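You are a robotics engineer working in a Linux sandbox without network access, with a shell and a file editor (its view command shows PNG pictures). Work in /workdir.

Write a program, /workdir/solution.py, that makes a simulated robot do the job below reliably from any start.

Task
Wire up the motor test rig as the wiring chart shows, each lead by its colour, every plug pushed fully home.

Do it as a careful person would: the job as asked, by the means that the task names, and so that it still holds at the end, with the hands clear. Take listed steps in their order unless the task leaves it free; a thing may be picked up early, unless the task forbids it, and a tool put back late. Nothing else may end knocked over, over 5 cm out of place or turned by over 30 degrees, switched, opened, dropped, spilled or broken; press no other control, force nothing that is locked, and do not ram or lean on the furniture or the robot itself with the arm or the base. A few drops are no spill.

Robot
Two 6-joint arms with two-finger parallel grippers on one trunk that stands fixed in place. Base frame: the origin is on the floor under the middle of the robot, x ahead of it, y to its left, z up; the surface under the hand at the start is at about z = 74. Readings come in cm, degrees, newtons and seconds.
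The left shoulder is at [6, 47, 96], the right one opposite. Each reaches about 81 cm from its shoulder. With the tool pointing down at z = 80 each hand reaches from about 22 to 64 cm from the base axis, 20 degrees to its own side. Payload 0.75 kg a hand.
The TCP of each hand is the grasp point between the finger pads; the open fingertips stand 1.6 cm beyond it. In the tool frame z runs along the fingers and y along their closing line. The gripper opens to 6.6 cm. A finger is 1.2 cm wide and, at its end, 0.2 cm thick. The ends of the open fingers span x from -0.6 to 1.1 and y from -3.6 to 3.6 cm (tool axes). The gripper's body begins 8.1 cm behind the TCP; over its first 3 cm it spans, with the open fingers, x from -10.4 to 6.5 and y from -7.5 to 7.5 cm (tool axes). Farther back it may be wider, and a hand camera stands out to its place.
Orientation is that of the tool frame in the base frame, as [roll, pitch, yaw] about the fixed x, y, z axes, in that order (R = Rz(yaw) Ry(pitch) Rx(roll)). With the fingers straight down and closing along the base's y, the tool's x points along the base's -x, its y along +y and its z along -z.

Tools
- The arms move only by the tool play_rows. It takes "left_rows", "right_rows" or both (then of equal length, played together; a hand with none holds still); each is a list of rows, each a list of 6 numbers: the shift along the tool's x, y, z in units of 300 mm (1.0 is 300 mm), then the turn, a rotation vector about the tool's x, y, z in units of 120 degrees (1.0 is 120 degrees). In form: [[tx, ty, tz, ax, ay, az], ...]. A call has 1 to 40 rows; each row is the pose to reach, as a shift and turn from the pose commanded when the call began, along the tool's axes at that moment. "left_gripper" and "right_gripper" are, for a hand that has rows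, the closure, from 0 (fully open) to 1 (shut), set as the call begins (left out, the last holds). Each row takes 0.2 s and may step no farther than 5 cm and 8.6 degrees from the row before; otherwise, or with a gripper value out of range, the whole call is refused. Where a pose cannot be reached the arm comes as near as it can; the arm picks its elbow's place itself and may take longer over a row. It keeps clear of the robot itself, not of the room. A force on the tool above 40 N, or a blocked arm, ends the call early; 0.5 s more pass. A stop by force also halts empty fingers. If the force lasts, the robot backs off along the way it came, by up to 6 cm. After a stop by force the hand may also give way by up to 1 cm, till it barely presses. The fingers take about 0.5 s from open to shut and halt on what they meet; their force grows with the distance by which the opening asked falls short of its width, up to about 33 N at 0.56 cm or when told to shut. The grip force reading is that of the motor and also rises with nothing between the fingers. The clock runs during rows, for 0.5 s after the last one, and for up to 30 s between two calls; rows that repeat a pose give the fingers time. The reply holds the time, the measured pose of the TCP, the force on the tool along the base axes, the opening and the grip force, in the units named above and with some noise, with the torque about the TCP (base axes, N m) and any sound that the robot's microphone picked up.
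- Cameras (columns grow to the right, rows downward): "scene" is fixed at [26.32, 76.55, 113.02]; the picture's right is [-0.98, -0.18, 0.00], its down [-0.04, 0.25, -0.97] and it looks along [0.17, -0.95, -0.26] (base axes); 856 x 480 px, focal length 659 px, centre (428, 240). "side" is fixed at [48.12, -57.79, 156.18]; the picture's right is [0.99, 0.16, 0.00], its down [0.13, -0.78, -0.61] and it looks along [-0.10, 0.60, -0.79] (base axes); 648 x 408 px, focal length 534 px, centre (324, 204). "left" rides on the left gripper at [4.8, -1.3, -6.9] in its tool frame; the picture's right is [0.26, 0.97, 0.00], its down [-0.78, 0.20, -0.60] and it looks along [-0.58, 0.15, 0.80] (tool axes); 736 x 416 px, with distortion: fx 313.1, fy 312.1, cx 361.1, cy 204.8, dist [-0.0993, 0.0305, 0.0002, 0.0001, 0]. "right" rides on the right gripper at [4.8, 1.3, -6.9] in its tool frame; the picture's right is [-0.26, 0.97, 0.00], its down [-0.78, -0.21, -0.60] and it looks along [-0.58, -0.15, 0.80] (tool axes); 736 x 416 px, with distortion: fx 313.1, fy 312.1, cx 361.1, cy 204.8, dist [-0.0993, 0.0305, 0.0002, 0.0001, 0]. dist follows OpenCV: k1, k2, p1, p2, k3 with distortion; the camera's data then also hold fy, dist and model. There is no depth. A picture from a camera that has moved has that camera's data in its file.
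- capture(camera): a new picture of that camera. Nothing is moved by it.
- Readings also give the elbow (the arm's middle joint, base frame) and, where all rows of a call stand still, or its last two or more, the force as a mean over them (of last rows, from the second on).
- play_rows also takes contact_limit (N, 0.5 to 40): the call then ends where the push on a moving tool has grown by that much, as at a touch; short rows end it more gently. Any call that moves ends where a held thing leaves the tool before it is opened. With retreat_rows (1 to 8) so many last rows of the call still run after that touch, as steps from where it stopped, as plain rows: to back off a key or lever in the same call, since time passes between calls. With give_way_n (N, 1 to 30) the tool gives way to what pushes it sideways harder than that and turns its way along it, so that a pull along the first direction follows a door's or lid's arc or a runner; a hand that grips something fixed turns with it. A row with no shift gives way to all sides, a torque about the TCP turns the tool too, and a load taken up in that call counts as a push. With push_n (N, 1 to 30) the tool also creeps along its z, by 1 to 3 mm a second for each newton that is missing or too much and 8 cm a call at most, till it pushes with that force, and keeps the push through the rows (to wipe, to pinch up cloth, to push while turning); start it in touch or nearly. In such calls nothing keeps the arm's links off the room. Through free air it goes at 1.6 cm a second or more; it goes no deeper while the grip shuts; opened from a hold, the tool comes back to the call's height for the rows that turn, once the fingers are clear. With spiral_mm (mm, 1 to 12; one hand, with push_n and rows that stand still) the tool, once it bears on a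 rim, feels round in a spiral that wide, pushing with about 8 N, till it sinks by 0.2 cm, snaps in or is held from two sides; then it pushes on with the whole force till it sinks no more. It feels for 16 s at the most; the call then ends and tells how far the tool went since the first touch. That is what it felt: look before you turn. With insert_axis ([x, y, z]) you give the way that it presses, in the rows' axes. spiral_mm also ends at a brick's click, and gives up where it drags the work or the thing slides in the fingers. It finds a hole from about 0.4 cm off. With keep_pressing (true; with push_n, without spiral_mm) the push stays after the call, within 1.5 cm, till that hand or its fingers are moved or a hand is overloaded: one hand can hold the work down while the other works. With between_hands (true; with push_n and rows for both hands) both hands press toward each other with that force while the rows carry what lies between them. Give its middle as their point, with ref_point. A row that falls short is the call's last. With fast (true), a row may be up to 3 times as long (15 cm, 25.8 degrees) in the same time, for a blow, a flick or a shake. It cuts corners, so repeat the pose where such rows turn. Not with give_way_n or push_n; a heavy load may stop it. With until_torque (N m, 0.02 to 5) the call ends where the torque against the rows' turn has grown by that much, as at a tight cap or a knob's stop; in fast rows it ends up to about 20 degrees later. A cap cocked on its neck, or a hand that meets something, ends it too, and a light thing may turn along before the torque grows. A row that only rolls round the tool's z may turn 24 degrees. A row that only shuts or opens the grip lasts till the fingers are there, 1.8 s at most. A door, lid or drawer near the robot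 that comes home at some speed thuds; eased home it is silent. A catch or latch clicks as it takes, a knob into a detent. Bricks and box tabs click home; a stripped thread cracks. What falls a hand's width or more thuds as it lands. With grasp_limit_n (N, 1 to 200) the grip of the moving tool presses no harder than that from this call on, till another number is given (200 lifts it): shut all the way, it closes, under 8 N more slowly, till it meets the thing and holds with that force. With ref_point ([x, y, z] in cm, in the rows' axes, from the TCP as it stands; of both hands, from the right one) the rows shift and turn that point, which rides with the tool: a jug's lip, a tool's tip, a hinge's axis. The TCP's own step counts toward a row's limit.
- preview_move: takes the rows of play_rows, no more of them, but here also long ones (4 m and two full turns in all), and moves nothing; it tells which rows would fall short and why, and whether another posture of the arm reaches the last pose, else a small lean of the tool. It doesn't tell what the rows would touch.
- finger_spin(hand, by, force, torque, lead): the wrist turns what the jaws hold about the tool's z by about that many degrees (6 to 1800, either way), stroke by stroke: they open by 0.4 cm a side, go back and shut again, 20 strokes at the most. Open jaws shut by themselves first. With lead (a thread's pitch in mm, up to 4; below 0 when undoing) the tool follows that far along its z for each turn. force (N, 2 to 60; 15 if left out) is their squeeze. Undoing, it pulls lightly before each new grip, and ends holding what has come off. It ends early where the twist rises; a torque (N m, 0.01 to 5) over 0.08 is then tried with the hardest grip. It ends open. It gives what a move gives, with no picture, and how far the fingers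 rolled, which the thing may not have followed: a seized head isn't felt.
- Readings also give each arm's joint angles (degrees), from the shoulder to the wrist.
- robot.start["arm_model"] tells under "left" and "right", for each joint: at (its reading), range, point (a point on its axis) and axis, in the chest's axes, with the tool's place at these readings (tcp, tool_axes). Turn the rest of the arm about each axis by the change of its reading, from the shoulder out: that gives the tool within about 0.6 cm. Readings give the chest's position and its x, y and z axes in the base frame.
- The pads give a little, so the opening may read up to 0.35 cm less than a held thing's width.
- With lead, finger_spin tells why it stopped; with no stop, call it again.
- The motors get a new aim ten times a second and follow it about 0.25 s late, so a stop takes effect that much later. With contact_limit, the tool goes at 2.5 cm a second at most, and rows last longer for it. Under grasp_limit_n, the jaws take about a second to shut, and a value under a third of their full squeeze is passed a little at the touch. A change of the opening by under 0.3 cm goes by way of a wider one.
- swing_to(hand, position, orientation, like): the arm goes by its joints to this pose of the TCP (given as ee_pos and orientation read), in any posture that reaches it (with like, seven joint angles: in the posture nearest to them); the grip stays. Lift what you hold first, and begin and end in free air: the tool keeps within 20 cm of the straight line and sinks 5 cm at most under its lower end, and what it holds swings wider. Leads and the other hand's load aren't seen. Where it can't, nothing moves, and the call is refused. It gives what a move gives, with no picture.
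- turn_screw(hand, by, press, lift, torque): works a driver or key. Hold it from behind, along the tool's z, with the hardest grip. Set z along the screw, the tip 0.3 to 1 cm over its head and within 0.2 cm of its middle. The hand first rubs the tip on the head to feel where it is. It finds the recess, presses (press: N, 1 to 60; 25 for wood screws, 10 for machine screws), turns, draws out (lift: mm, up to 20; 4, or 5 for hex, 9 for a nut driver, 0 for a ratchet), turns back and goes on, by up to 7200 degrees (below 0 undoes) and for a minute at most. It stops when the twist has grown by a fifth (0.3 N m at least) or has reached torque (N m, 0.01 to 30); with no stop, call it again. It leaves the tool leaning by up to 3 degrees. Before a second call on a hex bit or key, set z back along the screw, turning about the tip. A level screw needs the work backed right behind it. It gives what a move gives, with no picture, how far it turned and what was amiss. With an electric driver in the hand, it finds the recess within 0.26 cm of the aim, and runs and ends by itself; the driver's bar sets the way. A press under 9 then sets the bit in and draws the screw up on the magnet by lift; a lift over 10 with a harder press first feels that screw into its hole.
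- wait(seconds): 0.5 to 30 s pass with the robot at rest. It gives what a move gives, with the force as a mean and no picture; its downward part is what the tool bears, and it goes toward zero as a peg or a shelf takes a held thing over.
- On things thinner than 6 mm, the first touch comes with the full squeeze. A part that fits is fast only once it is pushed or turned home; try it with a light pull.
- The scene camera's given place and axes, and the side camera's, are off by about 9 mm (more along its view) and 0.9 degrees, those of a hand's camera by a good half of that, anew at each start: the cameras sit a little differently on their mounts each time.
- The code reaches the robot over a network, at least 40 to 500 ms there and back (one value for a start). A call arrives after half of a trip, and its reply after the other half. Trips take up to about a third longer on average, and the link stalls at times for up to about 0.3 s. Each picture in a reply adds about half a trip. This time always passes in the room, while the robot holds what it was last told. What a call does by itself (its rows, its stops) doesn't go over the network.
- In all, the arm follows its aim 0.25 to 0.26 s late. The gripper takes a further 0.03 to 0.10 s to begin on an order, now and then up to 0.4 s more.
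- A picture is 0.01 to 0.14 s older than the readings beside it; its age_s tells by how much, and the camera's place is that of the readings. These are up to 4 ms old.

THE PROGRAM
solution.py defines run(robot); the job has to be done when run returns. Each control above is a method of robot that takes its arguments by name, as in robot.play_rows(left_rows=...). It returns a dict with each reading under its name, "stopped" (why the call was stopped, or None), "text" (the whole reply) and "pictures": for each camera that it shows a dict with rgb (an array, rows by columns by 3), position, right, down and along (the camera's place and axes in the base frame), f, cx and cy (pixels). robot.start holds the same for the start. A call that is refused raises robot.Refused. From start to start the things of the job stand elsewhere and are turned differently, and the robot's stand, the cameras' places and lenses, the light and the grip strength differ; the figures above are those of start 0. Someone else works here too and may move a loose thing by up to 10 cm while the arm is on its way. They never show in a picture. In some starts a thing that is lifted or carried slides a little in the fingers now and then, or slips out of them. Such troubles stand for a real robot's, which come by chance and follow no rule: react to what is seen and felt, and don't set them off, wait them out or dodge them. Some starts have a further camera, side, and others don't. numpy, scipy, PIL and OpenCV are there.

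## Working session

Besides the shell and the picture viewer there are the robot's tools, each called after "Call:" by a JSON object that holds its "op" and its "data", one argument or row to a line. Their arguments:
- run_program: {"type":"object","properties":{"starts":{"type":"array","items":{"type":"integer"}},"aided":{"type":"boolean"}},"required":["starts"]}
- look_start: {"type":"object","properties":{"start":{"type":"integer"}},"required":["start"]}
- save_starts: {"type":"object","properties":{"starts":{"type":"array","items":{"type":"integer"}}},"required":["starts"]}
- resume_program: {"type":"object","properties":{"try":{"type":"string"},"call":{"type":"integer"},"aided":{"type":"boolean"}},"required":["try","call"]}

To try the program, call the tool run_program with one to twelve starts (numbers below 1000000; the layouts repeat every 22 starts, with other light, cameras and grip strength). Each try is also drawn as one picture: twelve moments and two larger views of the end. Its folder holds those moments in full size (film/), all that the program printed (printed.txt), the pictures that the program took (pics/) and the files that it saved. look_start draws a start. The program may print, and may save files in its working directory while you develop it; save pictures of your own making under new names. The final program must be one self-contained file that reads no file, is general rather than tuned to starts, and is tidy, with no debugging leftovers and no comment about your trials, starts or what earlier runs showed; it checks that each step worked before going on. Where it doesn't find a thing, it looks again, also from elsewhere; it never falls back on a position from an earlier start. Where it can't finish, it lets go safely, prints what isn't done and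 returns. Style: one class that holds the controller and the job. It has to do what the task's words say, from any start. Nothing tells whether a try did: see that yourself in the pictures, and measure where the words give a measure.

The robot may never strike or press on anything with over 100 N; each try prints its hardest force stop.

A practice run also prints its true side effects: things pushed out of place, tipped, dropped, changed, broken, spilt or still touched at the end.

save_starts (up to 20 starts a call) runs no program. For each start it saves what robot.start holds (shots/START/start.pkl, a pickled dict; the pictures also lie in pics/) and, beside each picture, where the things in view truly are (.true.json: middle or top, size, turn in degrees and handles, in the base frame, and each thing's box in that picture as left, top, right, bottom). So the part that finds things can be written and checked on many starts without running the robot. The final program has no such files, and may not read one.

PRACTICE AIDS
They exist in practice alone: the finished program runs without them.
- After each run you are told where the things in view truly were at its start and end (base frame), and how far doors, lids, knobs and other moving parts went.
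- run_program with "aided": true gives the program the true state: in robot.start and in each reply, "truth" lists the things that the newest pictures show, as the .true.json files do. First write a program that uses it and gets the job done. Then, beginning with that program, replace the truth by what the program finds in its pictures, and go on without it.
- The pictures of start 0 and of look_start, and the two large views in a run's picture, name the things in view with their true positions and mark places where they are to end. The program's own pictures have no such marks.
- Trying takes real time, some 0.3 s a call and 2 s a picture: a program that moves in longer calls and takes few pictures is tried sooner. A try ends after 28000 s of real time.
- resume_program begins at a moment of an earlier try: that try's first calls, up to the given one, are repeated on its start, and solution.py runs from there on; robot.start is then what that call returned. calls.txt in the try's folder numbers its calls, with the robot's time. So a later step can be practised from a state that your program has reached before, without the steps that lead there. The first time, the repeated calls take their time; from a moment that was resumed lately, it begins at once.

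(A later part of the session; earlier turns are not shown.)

```bash
cd /workdir; ls; ls dev; cat solution.py; cut -c1-220 runs/013_start0/debug.txt | tail -40
```

```text
dev
pics
runs
shots
solution.py
start0
v
__pycache__
ba0.py
build.py
cal1.py
cal2.py
cal3.py
common.py
dbg.py
draw.py
fin0.py
fin1.py
fin2.py
fr.py
fr2.py
fr3.py
fr4.py
fr5.py
g1.py
g2.py
g3.py
g4.py
g5.py
g6.py
geo.json
k1.py
kin.py
lag1.py
mont.py
off1.py
off2.pkl
off2.py
off3.py
old
p1_geometry.py
p2_base.py
p2_plugs.py
p3_chart.py
p3_reach.py
p4_class.py
p5_job.py
pl1.py
pl2.py
plugviews.pkl
sh1.py
sh2.py
sh3.py
sheet.py
show.py
sol.py
state.pkl
t1.py
trk.py
wrap.py
x1.py
x2.py
x3.py
x4.py
z1.py
import sys; sys.path.insert(0,'/workdir/dev')
import wrap
from wrap import *
def job(w):
    h='right'; w.sock=sk='voltmeter -'; w.F0=np.zeros(3)
    w.held=w.held or SimpleNamespace(hand=h,colour='blue',pose=inv(w.tool(h))@at_socket(sk,1.77))
    slack=w.slack(h); q=w.joints(h); T=w.tool(h)
    for n in (4,8,12,16,20):
        g=w.joints_for(h,shift(-.3)@T); w.play(h,[g+slack+w.give(h,g,-n)]*3)
        if w.pin(h,sk)[0]<1.2: break
def run(robot):
    wrap.debug(robot,job,snap='012_start0:77')
[78]    pin [1.77 0.01 0.02] dF [ 22.75   4.15 -11.14] |F| 25.67 dq [-0.05  0.    0.21  1.39  0.03 -1.43]
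[79]    pin [ 1.54  0.04 -0.08] dF [16.47  2.31 -7.13] |F| 18.1 dq [ 0.18 -0.16  0.16 -1.53 -0.2   1.41]
[80]    pin [ 1.29  0.05 -0.12] dF [ 9.19  0.96 -1.52] |F| 9.36 dq [-0.15 -0.15  0.35 -0.18  0.36 -0.44]
[81]    pin [ 1.05  0.1  -0.2 ] dF [13.91 -1.41  0.28] |F| 13.98 dq [ 0.02 -0.12  0.53  1.04  0.04 -1.06]
[81] rig [-0.39 -0.56 -0.07 -0.   -0.09 -0.38] [array([ 0.83, -0.14,  0.12, -3.92, -0.46, -0.86]), array([-0.39,  0.44, -0.05, -0.23,  1.79,  1.02])]
```

```bash
cd /workdir; cat dev/p1_geometry.py; cat dev/p2_plugs.py
```

```text
"""Wire up the motor test rig as its wiring chart shows.

Lengths are in cm and joint angles in degrees. The rig frame has its origin in the middle of the
board's top, x toward the instruments, y to the left and z up. A plug's frame has its origin in
the middle of the barrel and x along the pin.
"""
from itertools import product
from types import SimpleNamespace

import cv2
import numpy as np
from numpy.linalg import inv, norm
from scipy.optimize import linear_sum_assignment
from scipy.spatial.transform import Rotation

# The rig's dimensions.
FACE_X, SOCKET_Z, SOCKET_R = 6.5, 3.9, 0.84
SOCKETS = {"supply -": 30.1, "supply +": 24.5, "ammeter IN": 13.9, "ammeter OUT": 8.7,
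           "motor +": 0.0, "motor -": -4.8, "motor S+": -9.6, "motor S-": -14.4,
           "voltmeter +": -23.6, "voltmeter -": -28.8}
FACES = [(27.3, 7.11, 10.5, True), (11.3, 5.36, 10.5, True),  # middle, half width, top, display
         (-7.2, 9.62, 6.7, False), (-26.2, 5.36, 10.5, True)]
BOARD_FRONT, BOARD_SIDE, BOARD_HEIGHT = -16.5, 37.7, 1.4

# The plug's dimensions, along its x axis.
BARREL_R, BARREL_HALF, FRONT_BEVEL, REAR_BEVEL = 0.585, 1.34, 0.03, 0.18
SLEEVE_END, SLEEVE_R, PIN_END, TIP_R = -2.14, (0.26, 0.39), 3.11, 0.185

# The robot's dimensions.
HANDS = ("left", "right")
SIDE = {"left": 1, "right": -1}
SHOULDER = {"left": np.array([6.0, 47.0, 96.0]), "right": np.array([6.0, -47.0, 96.0])}
UPPER_ARM, FOREARM, HAND_LENGTH = 30.594, 30.0, 20.0
FULL_OPENING = 6.6
FINGER_END = np.array([[-0.10, 0, 1.42], [0.88, 0, 1.42], [0.88, 0.18, 1.42], [-0.10, 0.18, 1.42]])
FINGER_ROOT = np.array([[-1.5, 0.38, -2.5], [1.67, 0.38, -2.5], [1.67, 1.91, -2.5], [-1.5, 1.91, -2.5]])


# ---------------------------------------------------------------------------------- geometry

def turn(axis, degrees):
    """Rotation about the x (0), y (1) or z (2) axis; the angle may be an array."""
    angle = np.radians(degrees)
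    i, j = (axis + 1) % 3, (axis + 2) % 3
    rot = np.zeros(np.shape(angle) + (3, 3))
    rot[..., axis, axis] = 1
    rot[..., i, i] = rot[..., j, j] = np.cos(angle)
    rot[..., j, i], rot[..., i, j] = np.sin(angle), -np.sin(angle)
    return rot


def frame(rot=np.eye(3), at=(0, 0, 0)):
    pose = np.zeros(np.broadcast_shapes(np.shape(rot)[:-2], np.shape(at)[:-1]) + (4, 4))
    pose[..., :3, :3], pose[..., :3, 3], pose[..., 3, 3] = rot, at, 1
    return pose


def shift(x=0.0, y=0.0, z=0.0):
    return frame(at=(x, y, z))


def carry(pose, points):
    """Points of a frame in its parent; many poses give one cloud each."""
    at = pose[:3, 3] if pose.ndim == 2 else pose[..., None, :3, 3]
    return points @ np.swapaxes(pose[..., :3, :3], -1, -2) + at


def unit(vectors):
    return vectors / (norm(vectors, axis=-1, keepdims=True) + 1e-12)


def twist_to_pose(twist):
    return frame(Rotation.from_rotvec(twist[..., 3:]).as_matrix(), twist[..., :3])


def pose_to_twist(pose):
    return np.r_[pose[:3, 3], Rotation.from_matrix(pose[:3, :3]).as_rotvec()]


def adjoint(pose):
    """Matrix that takes a twist from the axes of the pose to those of its parent."""
    rot, at = pose[:3, :3], pose[:3, 3]
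    return np.block([[rot, np.cross(at, rot.T).T], [np.zeros((3, 3)), rot]])


def spread(cm, degrees):
    """Covariance of a twist with these standard deviations."""
    return np.diag(np.r_[np.ones(3) * cm, np.radians(np.ones(3) * degrees)] ** 2)


def tool_rotation(yaw, pitch, roll=0.0):
    """Fingers down, tipped forward by pitch, rolled about the heading, heading at yaw."""
    return turn(2, yaw) @ turn(0, roll) @ turn(1, -np.asarray(pitch)) @ np.diag([-1.0, 1.0, -1.0])


def links(hand, joints):
    """Frames of the upper arm, the forearm, the rolled forearm and the hand.

    The joints are the arm's heading, the upper arm's dip, the elbow's bend and the wrist's three.
    """
    heading, dip, bend, roll, pitch, spin = np.moveaxis(joints, -1, 0)
    upper = frame(turn(2, heading) @ turn(1, dip), SHOULDER[hand])
    fore = upper @ frame(turn(1, bend), (UPPER_ARM, 0, 0))
    rolled = fore @ frame(turn(0, roll), (FOREARM, 0, 0))
    return upper, fore, rolled, rolled @ frame(turn(1, pitch) @ turn(0, spin))


def forward(hand, joints):
    """Tool poses in the base frame for one or many sets of joints."""
    return links(hand, joints)[-1] @ frame(turn(1, 90), (HAND_LENGTH, 0, 0))


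def joint_twists(hand, joints):
    """The twist, in the base frame, that a degree of each joint gives."""
    upper, fore, rolled, wrist = links(hand, joints)
    axes = np.array([(0, 0, 1), upper[:3, 1], upper[:3, 1], fore[:3, 0], rolled[:3, 1], wrist[:3, 0]])
    pivots = np.array([link[:3, 3] for link in (upper, upper, fore, wrist, wrist, wrist)])
    return np.radians(np.c_[np.cross(pivots, axes), axes].T)


def inverse(hand, pose):
    """Joints for one or many tool poses; beyond its reach the arm comes out straight."""
    wrist = pose[..., :3, 3] - HAND_LENGTH * pose[..., :3, 2] - SHOULDER[hand]
    x, y, z = np.moveaxis(wrist, -1, 0)
    cosine = (x * x + y * y + z * z - UPPER_ARM ** 2 - FOREARM ** 2) / (2 * UPPER_ARM * FOREARM)
    bend = np.arccos(np.clip(cosine, -1, 1))
    dip = -np.arctan2(z, np.hypot(x, y)) - np.arctan2(FOREARM * np.sin(bend),
                                                      UPPER_ARM + FOREARM * np.cos(bend))
    heading = np.arctan2(y, x)
    fore = turn(2, np.degrees(heading)) @ turn(1, np.degrees(dip + bend))
    rest = np.swapaxes(fore, -1, -2) @ pose[..., :3, :3] @ turn(1, -90)
    return np.degrees(np.stack([heading, dip, bend, np.arctan2(rest[..., 1, 0], -rest[..., 2, 0]),
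                                np.arccos(np.clip(rest[..., 0, 0], -1, 1)),
                                np.arctan2(rest[..., 0, 1], rest[..., 0, 2])], -1))


def nominal_mount(hand):
    """Pose of a hand's camera in the tool frame, as built."""
    side = SIDE[hand]
    rot = [[0.2559 * side, -0.7758, -0.5768], [0.9667, 0.2053 * side, 0.1528 * side], [0, -0.5967, 0.8025]]
    return frame(Rotation.from_matrix(rot).as_matrix(), (4.775, -1.265 * side, -6.975))


# ------------------------------------------------------------------------------ shape models
# An outline is an array of samples: a point, the edge's direction, and the way to its light side.

def straight_edge(start, end, light, count):
    start, end = np.array(start, float), np.array(end, float)
    return [(start + (end - start) * t, unit(end - start), light)
            for t in (np.arange(count) + 0.5) / count]


def rig_outline():
    samples = []

    def rectangle(left, right, bottom, top, inward):
        across, up = round((left - right) / 0.6), round((top - bottom) / 0.6)
        for y, sign in ((left, -inward), (right, inward)):
            samples.extend(straight_edge((FACE_X, y, bottom + 0.2), (FACE_X, y, top - 0.2), (0, sign, 0), up))
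        for z, sign in ((bottom, inward), (top, -inward)):
            samples.extend(straight_edge((FACE_X, left - 0.2, z), (FACE_X, right + 0.2, z), (0, 0, sign), across))

    for middle, half, top, has_display in FACES:
        rectangle(middle + half, middle - half, SOCKET_Z - 3.64, top, 1)
        if has_display:
            rectangle(middle + half - 0.79, middle + half - 6.42, SOCKET_Z + 3.47, SOCKET_Z + 5.71, 1)
    for y, angle in product(SOCKETS.values(), np.arange(24) * np.pi / 12):
        out = np.array([0, np.cos(angle), np.sin(angle)])
        samples.append(((FACE_X, y, SOCKET_Z) + SOCKET_R * out, (0, -out[2], out[1]), out))
    return np.array(samples, float)


def finger_points(points, opening, side):
    """Points of one finger, given with y outward from its tip, in the tool frame."""
    return (np.asarray(points) + (0, opening / 2, 0)) * (1, side, 1)


def finger_outline(hand, opening):
    samples = []
    for side in (1, -1):
        end, root = finger_points(FINGER_END, opening, side), finger_points(FINGER_ROOT, opening, side)
        far = side == SIDE[hand]
        samples += straight_edge(end[2], root[2], (1, side, 0), 18)[2:-2]
        if far or opening > 2.8:
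            samples += straight_edge(end[0], root[0], (-1, 0, 0), 24)[2:-2]
        if far or opening > 5:
            samples += straight_edge(end[0], end[1], (0, 0, 1), 10)[1:-1]
    return np.array(samples, float)


def finger_solids(opening):
    """Point clouds whose convex hulls cover the fingers: a wedge and a knuckle for each."""
    wedge = FINGER_END + (FINGER_ROOT - FINGER_END) * np.linspace(0, 1.35, 8)[:, None, None]
    angle, out = np.meshgrid(np.linspace(0, 2 * np.pi, 48), np.linspace(0, 1, 6))
    z = -4.99 + 1.53 * np.sin(angle)
    knuckle = np.stack([0.09 + 2.6 * np.cos(angle), 0.6 + 2.2 * out - 0.095 * (1 - out) * (z + 4), z], -1)
    return [finger_points(solid.reshape(-1, 3), opening, side) for side in (1, -1) for solid in (wedge, knuckle)]


def plug_outline(poses):
    """Silhouettes of plugs, each in its own frame, for one or many poses in a camera.

    The samples come part by part: each side of the barrel and of the sleeve, then the rims.
    """
    eye = inv(poses)[..., None, :3, 3]
    along = np.array([1.0, 0, 0])
    toward = unit(eye * (0, 1, 1))
    across = np.cross(along, toward)
    flank = np.r_[np.linspace(-1.15, 1.2, 8), -1.8, -1.92, -2.04][:, None]
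    radius = np.where(flank < -BARREL_HALF, np.interp(flank, (SLEEVE_END, -BARREL_HALF), SLEEVE_R), BARREL_R)
    parts = []
    for sign in (1, -1):
        points = flank * along + sign * radius * across
        parts.append((points, points * 0 + along, points * 0 + sign * across))
    for sign, bevel, angles in ((1, FRONT_BEVEL, np.linspace(20, 160, 8)), (-1, REAR_BEVEL, (18, 28, 38, 46, 134, 142, 152, 162))):
        end, arc = sign * (BARREL_HALF - bevel), np.radians(angles)[:, None]
        radial = np.cos(arc) * across - np.sin(arc) * toward * np.sign(sign * (eye[..., :1] - end))
        points, tangent = end * along + (BARREL_R - bevel) * radial, np.cross(along, radial)
        outward = unit(np.cross(tangent, points - eye))
        outward *= sign * np.sign(outward[..., :1])
        parts.append((points + bevel * outward, tangent, outward))
    return np.concatenate([np.stack(part, -2) for part in parts], -3)


def pin_outline(pose):
    """Silhouette of a plug's pin, whose tip is taken as a ball, for a pose in a camera."""
    middle = np.array([PIN_END - TIP_R - 0.04, 0, 0])
    sight = unit(inv(pose)[:3, 3] - middle)
    across = unit(np.cross((1, 0, 0), sight))
    arc = np.radians(np.linspace(10, 170, 7))[:, None]
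    outward = np.cos(arc) * across + np.sin(arc) * np.cross(sight, across)
    return np.stack([middle + TIP_R * outward, np.cross(sight, outward), outward], 1)


def plug_solid(rear=SLEEVE_END):
    """Point cloud whose convex hull covers a plug."""
    angle = np.arange(12) * np.pi / 6
    rings = [(rear, SLEEVE_R[0]), (-BARREL_HALF, BARREL_R), (BARREL_HALF, BARREL_R)]
    return np.vstack([np.c_[angle * 0 + x, r * np.cos(angle), r * np.sin(angle)] for x, r in rings])


# ----------------------------------------------------------------------------------- pictures

def make_view(picture):
    colour = cv2.GaussianBlur(picture["rgb"].astype("f4"), (0, 0), 0.6)
    grey = colour.mean(2)
    return SimpleNamespace(
        colour=colour, grey=grey, signal=grey, ceiling=0.25, hidden=np.zeros(colour.shape[:2], "u1"),
        size=np.array(colour.shape[1::-1]), centre=np.array([picture["cx"], picture["cy"]]),
        focal=np.array([picture["f"], picture.get("fy", picture["f"])]),
        distortion=np.array(picture.get("dist", np.zeros(5)), float))


def project(view, points):
    """Pixels of points that are given in the camera's frame."""
    flat = points[..., :2] / np.maximum(points[..., 2:], 0.3)
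    r2 = (flat * flat).sum(-1, keepdims=True)
    flat = flat * (1 + view.distortion[0] * r2 + view.distortion[1] * r2 * r2)
    return np.clip(flat * view.focal + view.centre, -3000, 3000)


def sight_line(view, pixel):
    """Direction, in the camera's frame, in which a pixel looks."""
    distorted = flat = (np.asarray(pixel) - view.centre) / view.focal
    for _ in range(8):
        r2 = flat @ flat
        flat = distorted / (1 + view.distortion[0] * r2 + view.distortion[1] * r2 * r2)
    return unit(np.r_[flat, 1])


def sample(image, pixels, outside=0, method=cv2.INTER_LINEAR):
    grid = pixels.reshape(len(pixels), -1, 2).astype("f4")
    values = cv2.remap(image, grid[..., 0], grid[..., 1], method, borderValue=outside)
    return values.reshape(pixels.shape[:-1] + image.shape[2:])


def visible(view, pixels):
    inside = ((pixels > 1) & (pixels < view.size - 2)).all(-1)
    return inside & (sample(view.hidden, pixels, 1, cv2.INTER_NEAREST) == 0)


def cover(view, solids, margin):
    """Mask of the convex solids, which are point clouds in the camera's frame."""
    mask = np.zeros_like(view.hidden)
    for points in solids:
        points = points[points[:, 2] > 0.3]
        if len(points) > 2:
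            cv2.fillConvexPoly(mask, cv2.convexHull((project(view, points) * 16).astype("i4")), 1, shift=4)
    return cv2.dilate(mask, cv2.getStructuringElement(cv2.MORPH_ELLIPSE, (2 * margin + 1,) * 2))


def project_outline(view, pose, outline):
    """Pixels and normals of an outline at a pose in the camera, and which samples are usable."""
    points = carry(pose, outline[:, 0])
    pixels = project(view, points)
    along, light = (project(view, points + 0.02 * outline[:, k] @ pose[:3, :3].T) - pixels for k in (1, 2))
    normals = unit(along)[:, ::-1] * (-1, 1)
    width = (light * normals).sum(1) / 0.02
    usable = (points[:, 2] > 2) & (norm(points[:, :2], axis=1) < 1.8 * points[:, 2]) & (np.abs(width) > 2.5)
    return pixels, normals * np.sign(width)[:, None], usable


def edge_slopes(view, pose, points, normals):
    """How far each edge sample moves along its normal with a twist of the object."""
    placed = carry(pose, points)
    steps = project(view, placed[:, None] + 0.01 * pose[:3, :3].T) - project(view, placed)[:, None]
    slopes = (steps * normals[:, None]).sum(2) / 0.01
    return np.c_[slopes, np.cross(points, slopes)]


def find_edges(view, pixels, normals, reach):
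    """Distance along each normal to the best edge within reach, and whether there is one."""
    steps = np.arange(-reach - 2, reach + 2.01, 0.5)
    sideways = normals[:, None, None, ::-1] * (-1, 1) * np.array([-1.2, 0, 1.2])[:, None]
    grid = pixels[:, None, None] + normals[:, None, None] * steps[:, None, None] + sideways
    grey = sample(view.grey, grid).mean(2)
    slope = np.gradient(sample(view.signal, grid).mean(2), axis=1)
    slope = norm(slope, axis=2) if slope.ndim == 3 else slope
    free = visible(view, grid).all(2)
    inner, contrast = slope[:, 4:-4], 2 * slope[:, 4:-4] / (grey[:, 4:-4] + 20)
    peak = (inner >= slope[:, 3:-5]) & (inner > slope[:, 5:-3]) & (contrast > 0.03)
    peak &= free[:, 2:-6] & free[:, 4:-4] & free[:, 6:-2]
    score = peak * np.minimum(contrast, view.ceiling) * np.exp(-0.5 * (steps[4:-4] / reach) ** 2)
    best = score.argmax(1) + 4
    before, top, after = (slope[np.arange(len(best)), best + k] for k in (-1, 0, 1))
    fraction = 0.25 * (before - after) / np.minimum(before - 2 * top + after, -1e-6)
    return steps[best] + fraction, score.max(1) > 0


def fit_outline(view, outline, prior, covariance, reaches, start=None):
    """Pose of an object in the camera that lays its outline on the picture's edges.

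    The outline may be a function of the pose. Twists are taken in the object's own axes.
    """
    pose, stiffness = prior if start is None else start, inv(covariance)
    for reach in reaches:
        samples = outline(pose) if callable(outline) else outline
        pixels, normals, usable = project_outline(view, pose, samples)
        seen = np.flatnonzero(usable & visible(view, pixels))
        if len(seen) < 4:
            return SimpleNamespace(pose=prior, information=np.zeros((6, 6)), matched=0, share=0.0)
        errors, found = find_edges(view, pixels[seen], normals[seen], reach)
        used, errors = seen[found], errors[found]
        slopes = edge_slopes(view, pose, samples[used, 0], normals[used])
        pull, step, scale = stiffness @ pose_to_twist(inv(pose) @ prior), np.zeros(6), reach / 4
        for _ in range(6):
            weights = (1 + ((errors - slopes @ step) / scale) ** 2) ** -2 / (1.5 * scale) ** 2
            information = slopes.T @ (slopes * weights[:, None])
            step = np.linalg.solve(stiffness + information, pull + slopes.T @ (weights * errors))
        pose = pose @ twist_to_pose(step)
    matched = int((np.abs(errors - slopes @ step) < 0.8).sum())
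    return SimpleNamespace(pose=pose, information=information, matched=matched, share=matched / len(seen))


def slide_outline(view, outline, poses, reach):
    """Slide the outline over the picture from each pose; the best places, as poses, first."""
    reach = int(reach)
    slopes = [np.clip(cv2.Sobel(np.log(view.grey + 20), -1, k, 1 - k) / 8, -0.15, 0.15) for k in (1, 0)]
    slopes = [np.pad(cv2.GaussianBlur(s * (view.hidden == 0), (0, 0), 1.5), 2 * reach) for s in slopes]
    places = []
    for pose in poses:
        pixels, normals, usable = project_outline(view, pose, outline)
        usable &= ((pixels > 1 - reach) & (pixels < view.size + reach - 1)).all(1)
        if not usable.any():
            continue
        score = np.zeros((2 * reach + 1,) * 2, "f4")
        for (x, y), (nx, ny) in zip(np.round(pixels[usable]).astype(int) + reach, normals[usable].astype("f4")):
            window = np.s_[y:y + 2 * reach + 1, x:x + 2 * reach + 1]
            score += nx * slopes[0][window] + ny * slopes[1][window]
        y, x = np.unravel_index(score.argmax(), score.shape)
        middle = np.clip(pixels[usable].mean(0), 0.2 * view.size, 0.8 * view.size)
        swing = np.cross(sight_line(view, middle), sight_line(view, middle + (x - reach, y - reach)))
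        places.append((score.max(), twist_to_pose(np.r_[0, 0, 0, swing]) @ pose))
    return [pose for _, pose in sorted(places, key=lambda place: -place[0])]


def search_outline(view, outline, prior, doubt):
    """Fit an outline near where it is expected, searching as widely as the doubt asks."""
    pixels, normals, usable = project_outline(view, prior, outline)
    usable &= visible(view, pixels)
    if usable.sum() < 8:
        return SimpleNamespace(pose=prior, information=np.zeros((6, 6)), matched=0, share=0.0)
    slopes = edge_slopes(view, prior, outline[usable, 0], normals[usable])
    sigma = np.sqrt(np.percentile((slopes @ doubt * slopes).sum(1), 80))
    starts, reaches = [prior], (6, 4, 3, 2, 2)
    if sigma > 2.5:
        draws = np.random.default_rng(0).multivariate_normal(np.zeros(6), doubt, int(min(sigma, 24)))
        starts += slide_outline(view, outline, [prior, *(prior @ twist_to_pose(draws))], min(3 * sigma + 4, 60))[:3]
        reaches = (10, 8) + reaches
    return max((fit_outline(view, outline, prior, doubt, reaches, start) for start in starts),
               key=lambda fit: fit.matched)


RIG_OUTLINE = rig_outline()
from p1_geometry import *

# Colours of the leads against the board's grey.
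TINTS = {"black": (0.35, 0.35, 0.35), "red": (1.27, 0.45, 0.42), "yellow": (1.48, 1.2, 0.36),
         "green": (0.4, 0.96, 0.55), "blue": (0.4, 0.64, 1.14)}


def in_sight(view, points):
    """Pixels of points in the camera's frame, and which of them the picture shows."""
    pixels = project(view, points)
    ahead = (points[..., 2] > 2) & (norm(points[..., :2], axis=-1) < 1.8 * points[..., 2])
    return pixels, ahead & visible(view, pixels)


def board_grid(step, height):
    x, y = np.meshgrid(np.arange(BOARD_FRONT - 1, FACE_X + 0.5, step), np.arange(-BOARD_SIDE, BOARD_SIDE, step))
    return np.stack([x, y, x * 0 + height], -1)


def board_colour(view, otherwise):
    """The board's colour in a picture, if enough of it shows."""
    pixels, seen = in_sight(view, carry(view.rig, board_grid(0.7, 0)))
    return np.median(sample(view.colour, pixels)[seen], 0) if seen.sum() > 40 else otherwise


def chroma(colours):
    level = colours.mean(-1, keepdims=True)
    return (colours - level) / (level + 0.15)


def likeness(colours, name):
    """How much colours, given against the board's, look like a lead's: about 1 on it, 0 off it."""
    found = chroma(colours)
    if name == "black":
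        return np.clip(-np.log(colours.mean(-1) + 0.05), 0, np.maximum(2.6 - 12 * norm(found, axis=-1), 0.35))
    wanted = chroma(np.array(TINTS[name], "f4"))
    along = found @ wanted / (wanted @ wanted)
    return np.clip(along - norm(found / norm(wanted) - along[..., None] * unit(wanted), axis=-1), 0, 1)


def tinted(view, name):
    """The view with one lead's colour as its only dark thing."""
    like = likeness(view.colour / view.white, name).astype("f4")
    return SimpleNamespace(**{**vars(view), "like": like, "signal": -100 * like, "grey": like * 0 + 80})


def plug_scores(view, poses, reach=0.13, least_seen=0.7):
    """How well a tinted view shows a plug at each pose in the camera, up to 1.

    Pairs of points, just within and just outside the silhouette, are compared part by part.
    """
    points, _, outward = np.moveaxis(plug_outline(poses), -2, 0)
    step = outward * np.maximum(reach, 1.3 * poses[:, 2, 3] / view.focal[0])[:, None, None]
    pin = np.broadcast_to(np.linspace((2.1, 0, 0), (2.9, 0, 0), 6), (len(poses), 6, 3))
    inner, outer = np.concatenate([points - step, -0.8 * pin], 1), np.concatenate([points + step, pin], 1)
    (inner, inner_seen), (outer, outer_seen) = (in_sight(view, carry(poses, p)) for p in (inner, outer))
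    seen = inner_seen & outer_seen
    contrast = np.clip((sample(view.like, inner) - sample(view.like, outer)) / 0.45, -1, 1) * seen
    mean = contrast.sum(1) / np.maximum(seen.sum(1), least_seen * seen.shape[1])
    starts = [0, 8, 11, 19, 22, 30, 38]
    parts = (np.add.reduceat(contrast, starts, 1) + 2 * mean[:, None]) / (np.add.reduceat(seen, starts, 1) + 2)
    return (mean + parts.min(1)) / 2


def climb(scores, pose, cm, degrees, rounds=4):
    """The pose near a given one that scores best, by drawing ever closer around the best draws."""
    random, wide = np.random.default_rng(0), np.sqrt(np.diag(spread(cm, degrees)))
    mean, sigma = np.zeros(6), wide
    for _ in range(rounds):
        twists = mean + sigma * random.standard_normal((250, 6))
        best = twists[np.argsort(-scores(pose @ twist_to_pose(twists)))[:12]]
        mean, sigma = best.mean(0), 1.2 * best.std(0) + 0.04 * wide
    return pose @ twist_to_pose(mean)


def grid(*axes):
    return np.array(list(product(*axes)), float).T


def thick_places(view):
    """Places and bearings at which something as thick as a barrel lies on the board of a tinted view."""
    plane = board_grid(0.2, BARREL_R)
    pixels, seen = in_sight(view, carry(view.rig, plane))
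    like = np.where(seen, np.minimum(sample(view.like, pixels), 1), 0.3).astype("f4")
    x, y = np.meshgrid(*[np.arange(-12, 13) * 0.2] * 2)
    bearings, responses = np.arange(0, 180, 15), []
    for angle in np.radians(bearings):
        along, across = x * np.cos(angle) + y * np.sin(angle), y * np.cos(angle) - x * np.sin(angle)
        bands = [(np.abs(along) < 1.2) & (np.abs(across - offset) < 0.27) for offset in (-1.3, -0.3, 0.3, 1.3)]
        means = [cv2.filter2D(like, -1, (band / band.sum()).astype("f4")) for band in bands]
        responses.append(np.minimum(means[1] - means[0], means[2] - means[3]))
    thick, sight = np.max(responses, 0), inv(view.rig)[:3, 3] - plane
    peaks = seen & (thick > 0.15) & (thick == cv2.dilate(thick, np.ones((11, 11))))
    peaks &= (norm(sight, axis=-1) < 42) & (unit(sight)[..., 2] > 0.33)
    places = np.c_[plane[peaks][:, :2], bearings[np.argmax(responses, 0)[peaks]]]
    return places[np.argsort(-thick[peaks])[:8]]


def fit_lying(view, pose):
    """The lying plug that a tinted view shows best near a pose; poses are in the rig frame."""
    pose = view.rig @ pose
    for cm, degrees, reach in (((0.6, 0.25, 0), 16, 0.18), ((0.25, 0.08, 0), 6, 0.08)):
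        pose = climb(lambda poses: plug_scores(view, poses, reach), pose, cm, (0, 0, degrees), 3)
    return SimpleNamespace(pose=inv(view.rig) @ pose, score=plug_scores(view, pose[None])[0],
                           whole=in_sight(view, carry(pose, plug_solid()))[1].mean() > 0.9)


def find_plugs(view, name):
    """Plugs of a colour that lie on the board, best first."""
    view = tinted(view, name)
    plugs = [fit_lying(view, lying(x, y, bearing + flip))
             for (x, y, bearing), flip in product(thick_places(view), (0, 180))]
    plugs = [plug for plug in plugs if BOARD_FRONT < plug.pose[0, 3] < FACE_X - BARREL_R]
    plugs.sort(key=lambda plug: -plug.score)
    return [plug for k, plug in enumerate(plugs) if all(apart(plug.pose, other.pose) > 2 for other in plugs[:k])]


def find_held(view, name, expected):
    """Pose in the camera, and score, of a gripped plug that may have slid from where it is expected."""
    tint, pose = tinted(view, name), expected
    for cm, degrees, reach in (((0.45, 0, 0.25), 10, 0.15), ((0.2, 0.02, 0.1), 4, 0.06)):
        pose = climb(lambda poses: plug_scores(tint, poses, reach, 0.35), pose, cm, (0, degrees, 0))
    ends = np.array([(-BARREL_HALF, 0, 0), (BARREL_HALF, 0, 0)])
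    slid = norm(project(view, carry(pose, ends)) - project(view, carry(expected, ends)), axis=1).max() > 7
    prior, cm, degrees = (pose, 0.3, 6) if slid else (expected, 0.13, 2)
    fit = fit_outline(SimpleNamespace(**{**vars(view), "signal": view.colour, "ceiling": 0.5}),
                      lambda pose: np.vstack([plug_outline(pose), pin_outline(pose)]),
                      prior, spread((cm, 0.04, cm), (0.01, degrees, 0.5)), (4, 3, 3, 2, 2), pose)
    return fit.pose, plug_scores(tint, fit.pose[None], 0.13, 0.35)[0]


def find_seated(view, name, socket):
    """Depth of the pin, and score, of the plug that sticks in a socket."""
    view, pose = tinted(view, name), view.rig @ at_socket(socket, 1.5)
    for cm, degrees, reach in (((0.5, 0.05, 0.05), 1.5, 0.15), ((0.15, 0.03, 0.03), 1, 0.06)):
        pose = climb(lambda poses: plug_scores(view, poses, reach), pose, cm, (0, degrees, degrees))
    return (inv(view.rig) @ pose)[0, 3] + PIN_END - FACE_X, plug_scores(view, pose[None])[0]


def at_socket(socket, depth, roll=0.0):
    """Pose of a plug whose pin is that deep in a socket (in front of it, below 0)."""
    at = np.multiply.outer(depth, (1, 0, 0)) + (FACE_X - PIN_END, SOCKETS[socket], SOCKET_Z)
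    return frame(turn(0, roll), at)


def lying(x, y, yaw):
    return frame(turn(2, yaw), (x, y, BARREL_R))


def heading(pose):
    return np.degrees(np.arctan2(pose[1, 0], pose[0, 0]))


def apart(pose, other):
    return norm(pose[:3, 3] - other[:3, 3])


def alike(pose, other):
    return apart(pose, other) < 1.5 and pose[:3, 0] @ other[:3, 0] > np.cos(np.radians(20))
```

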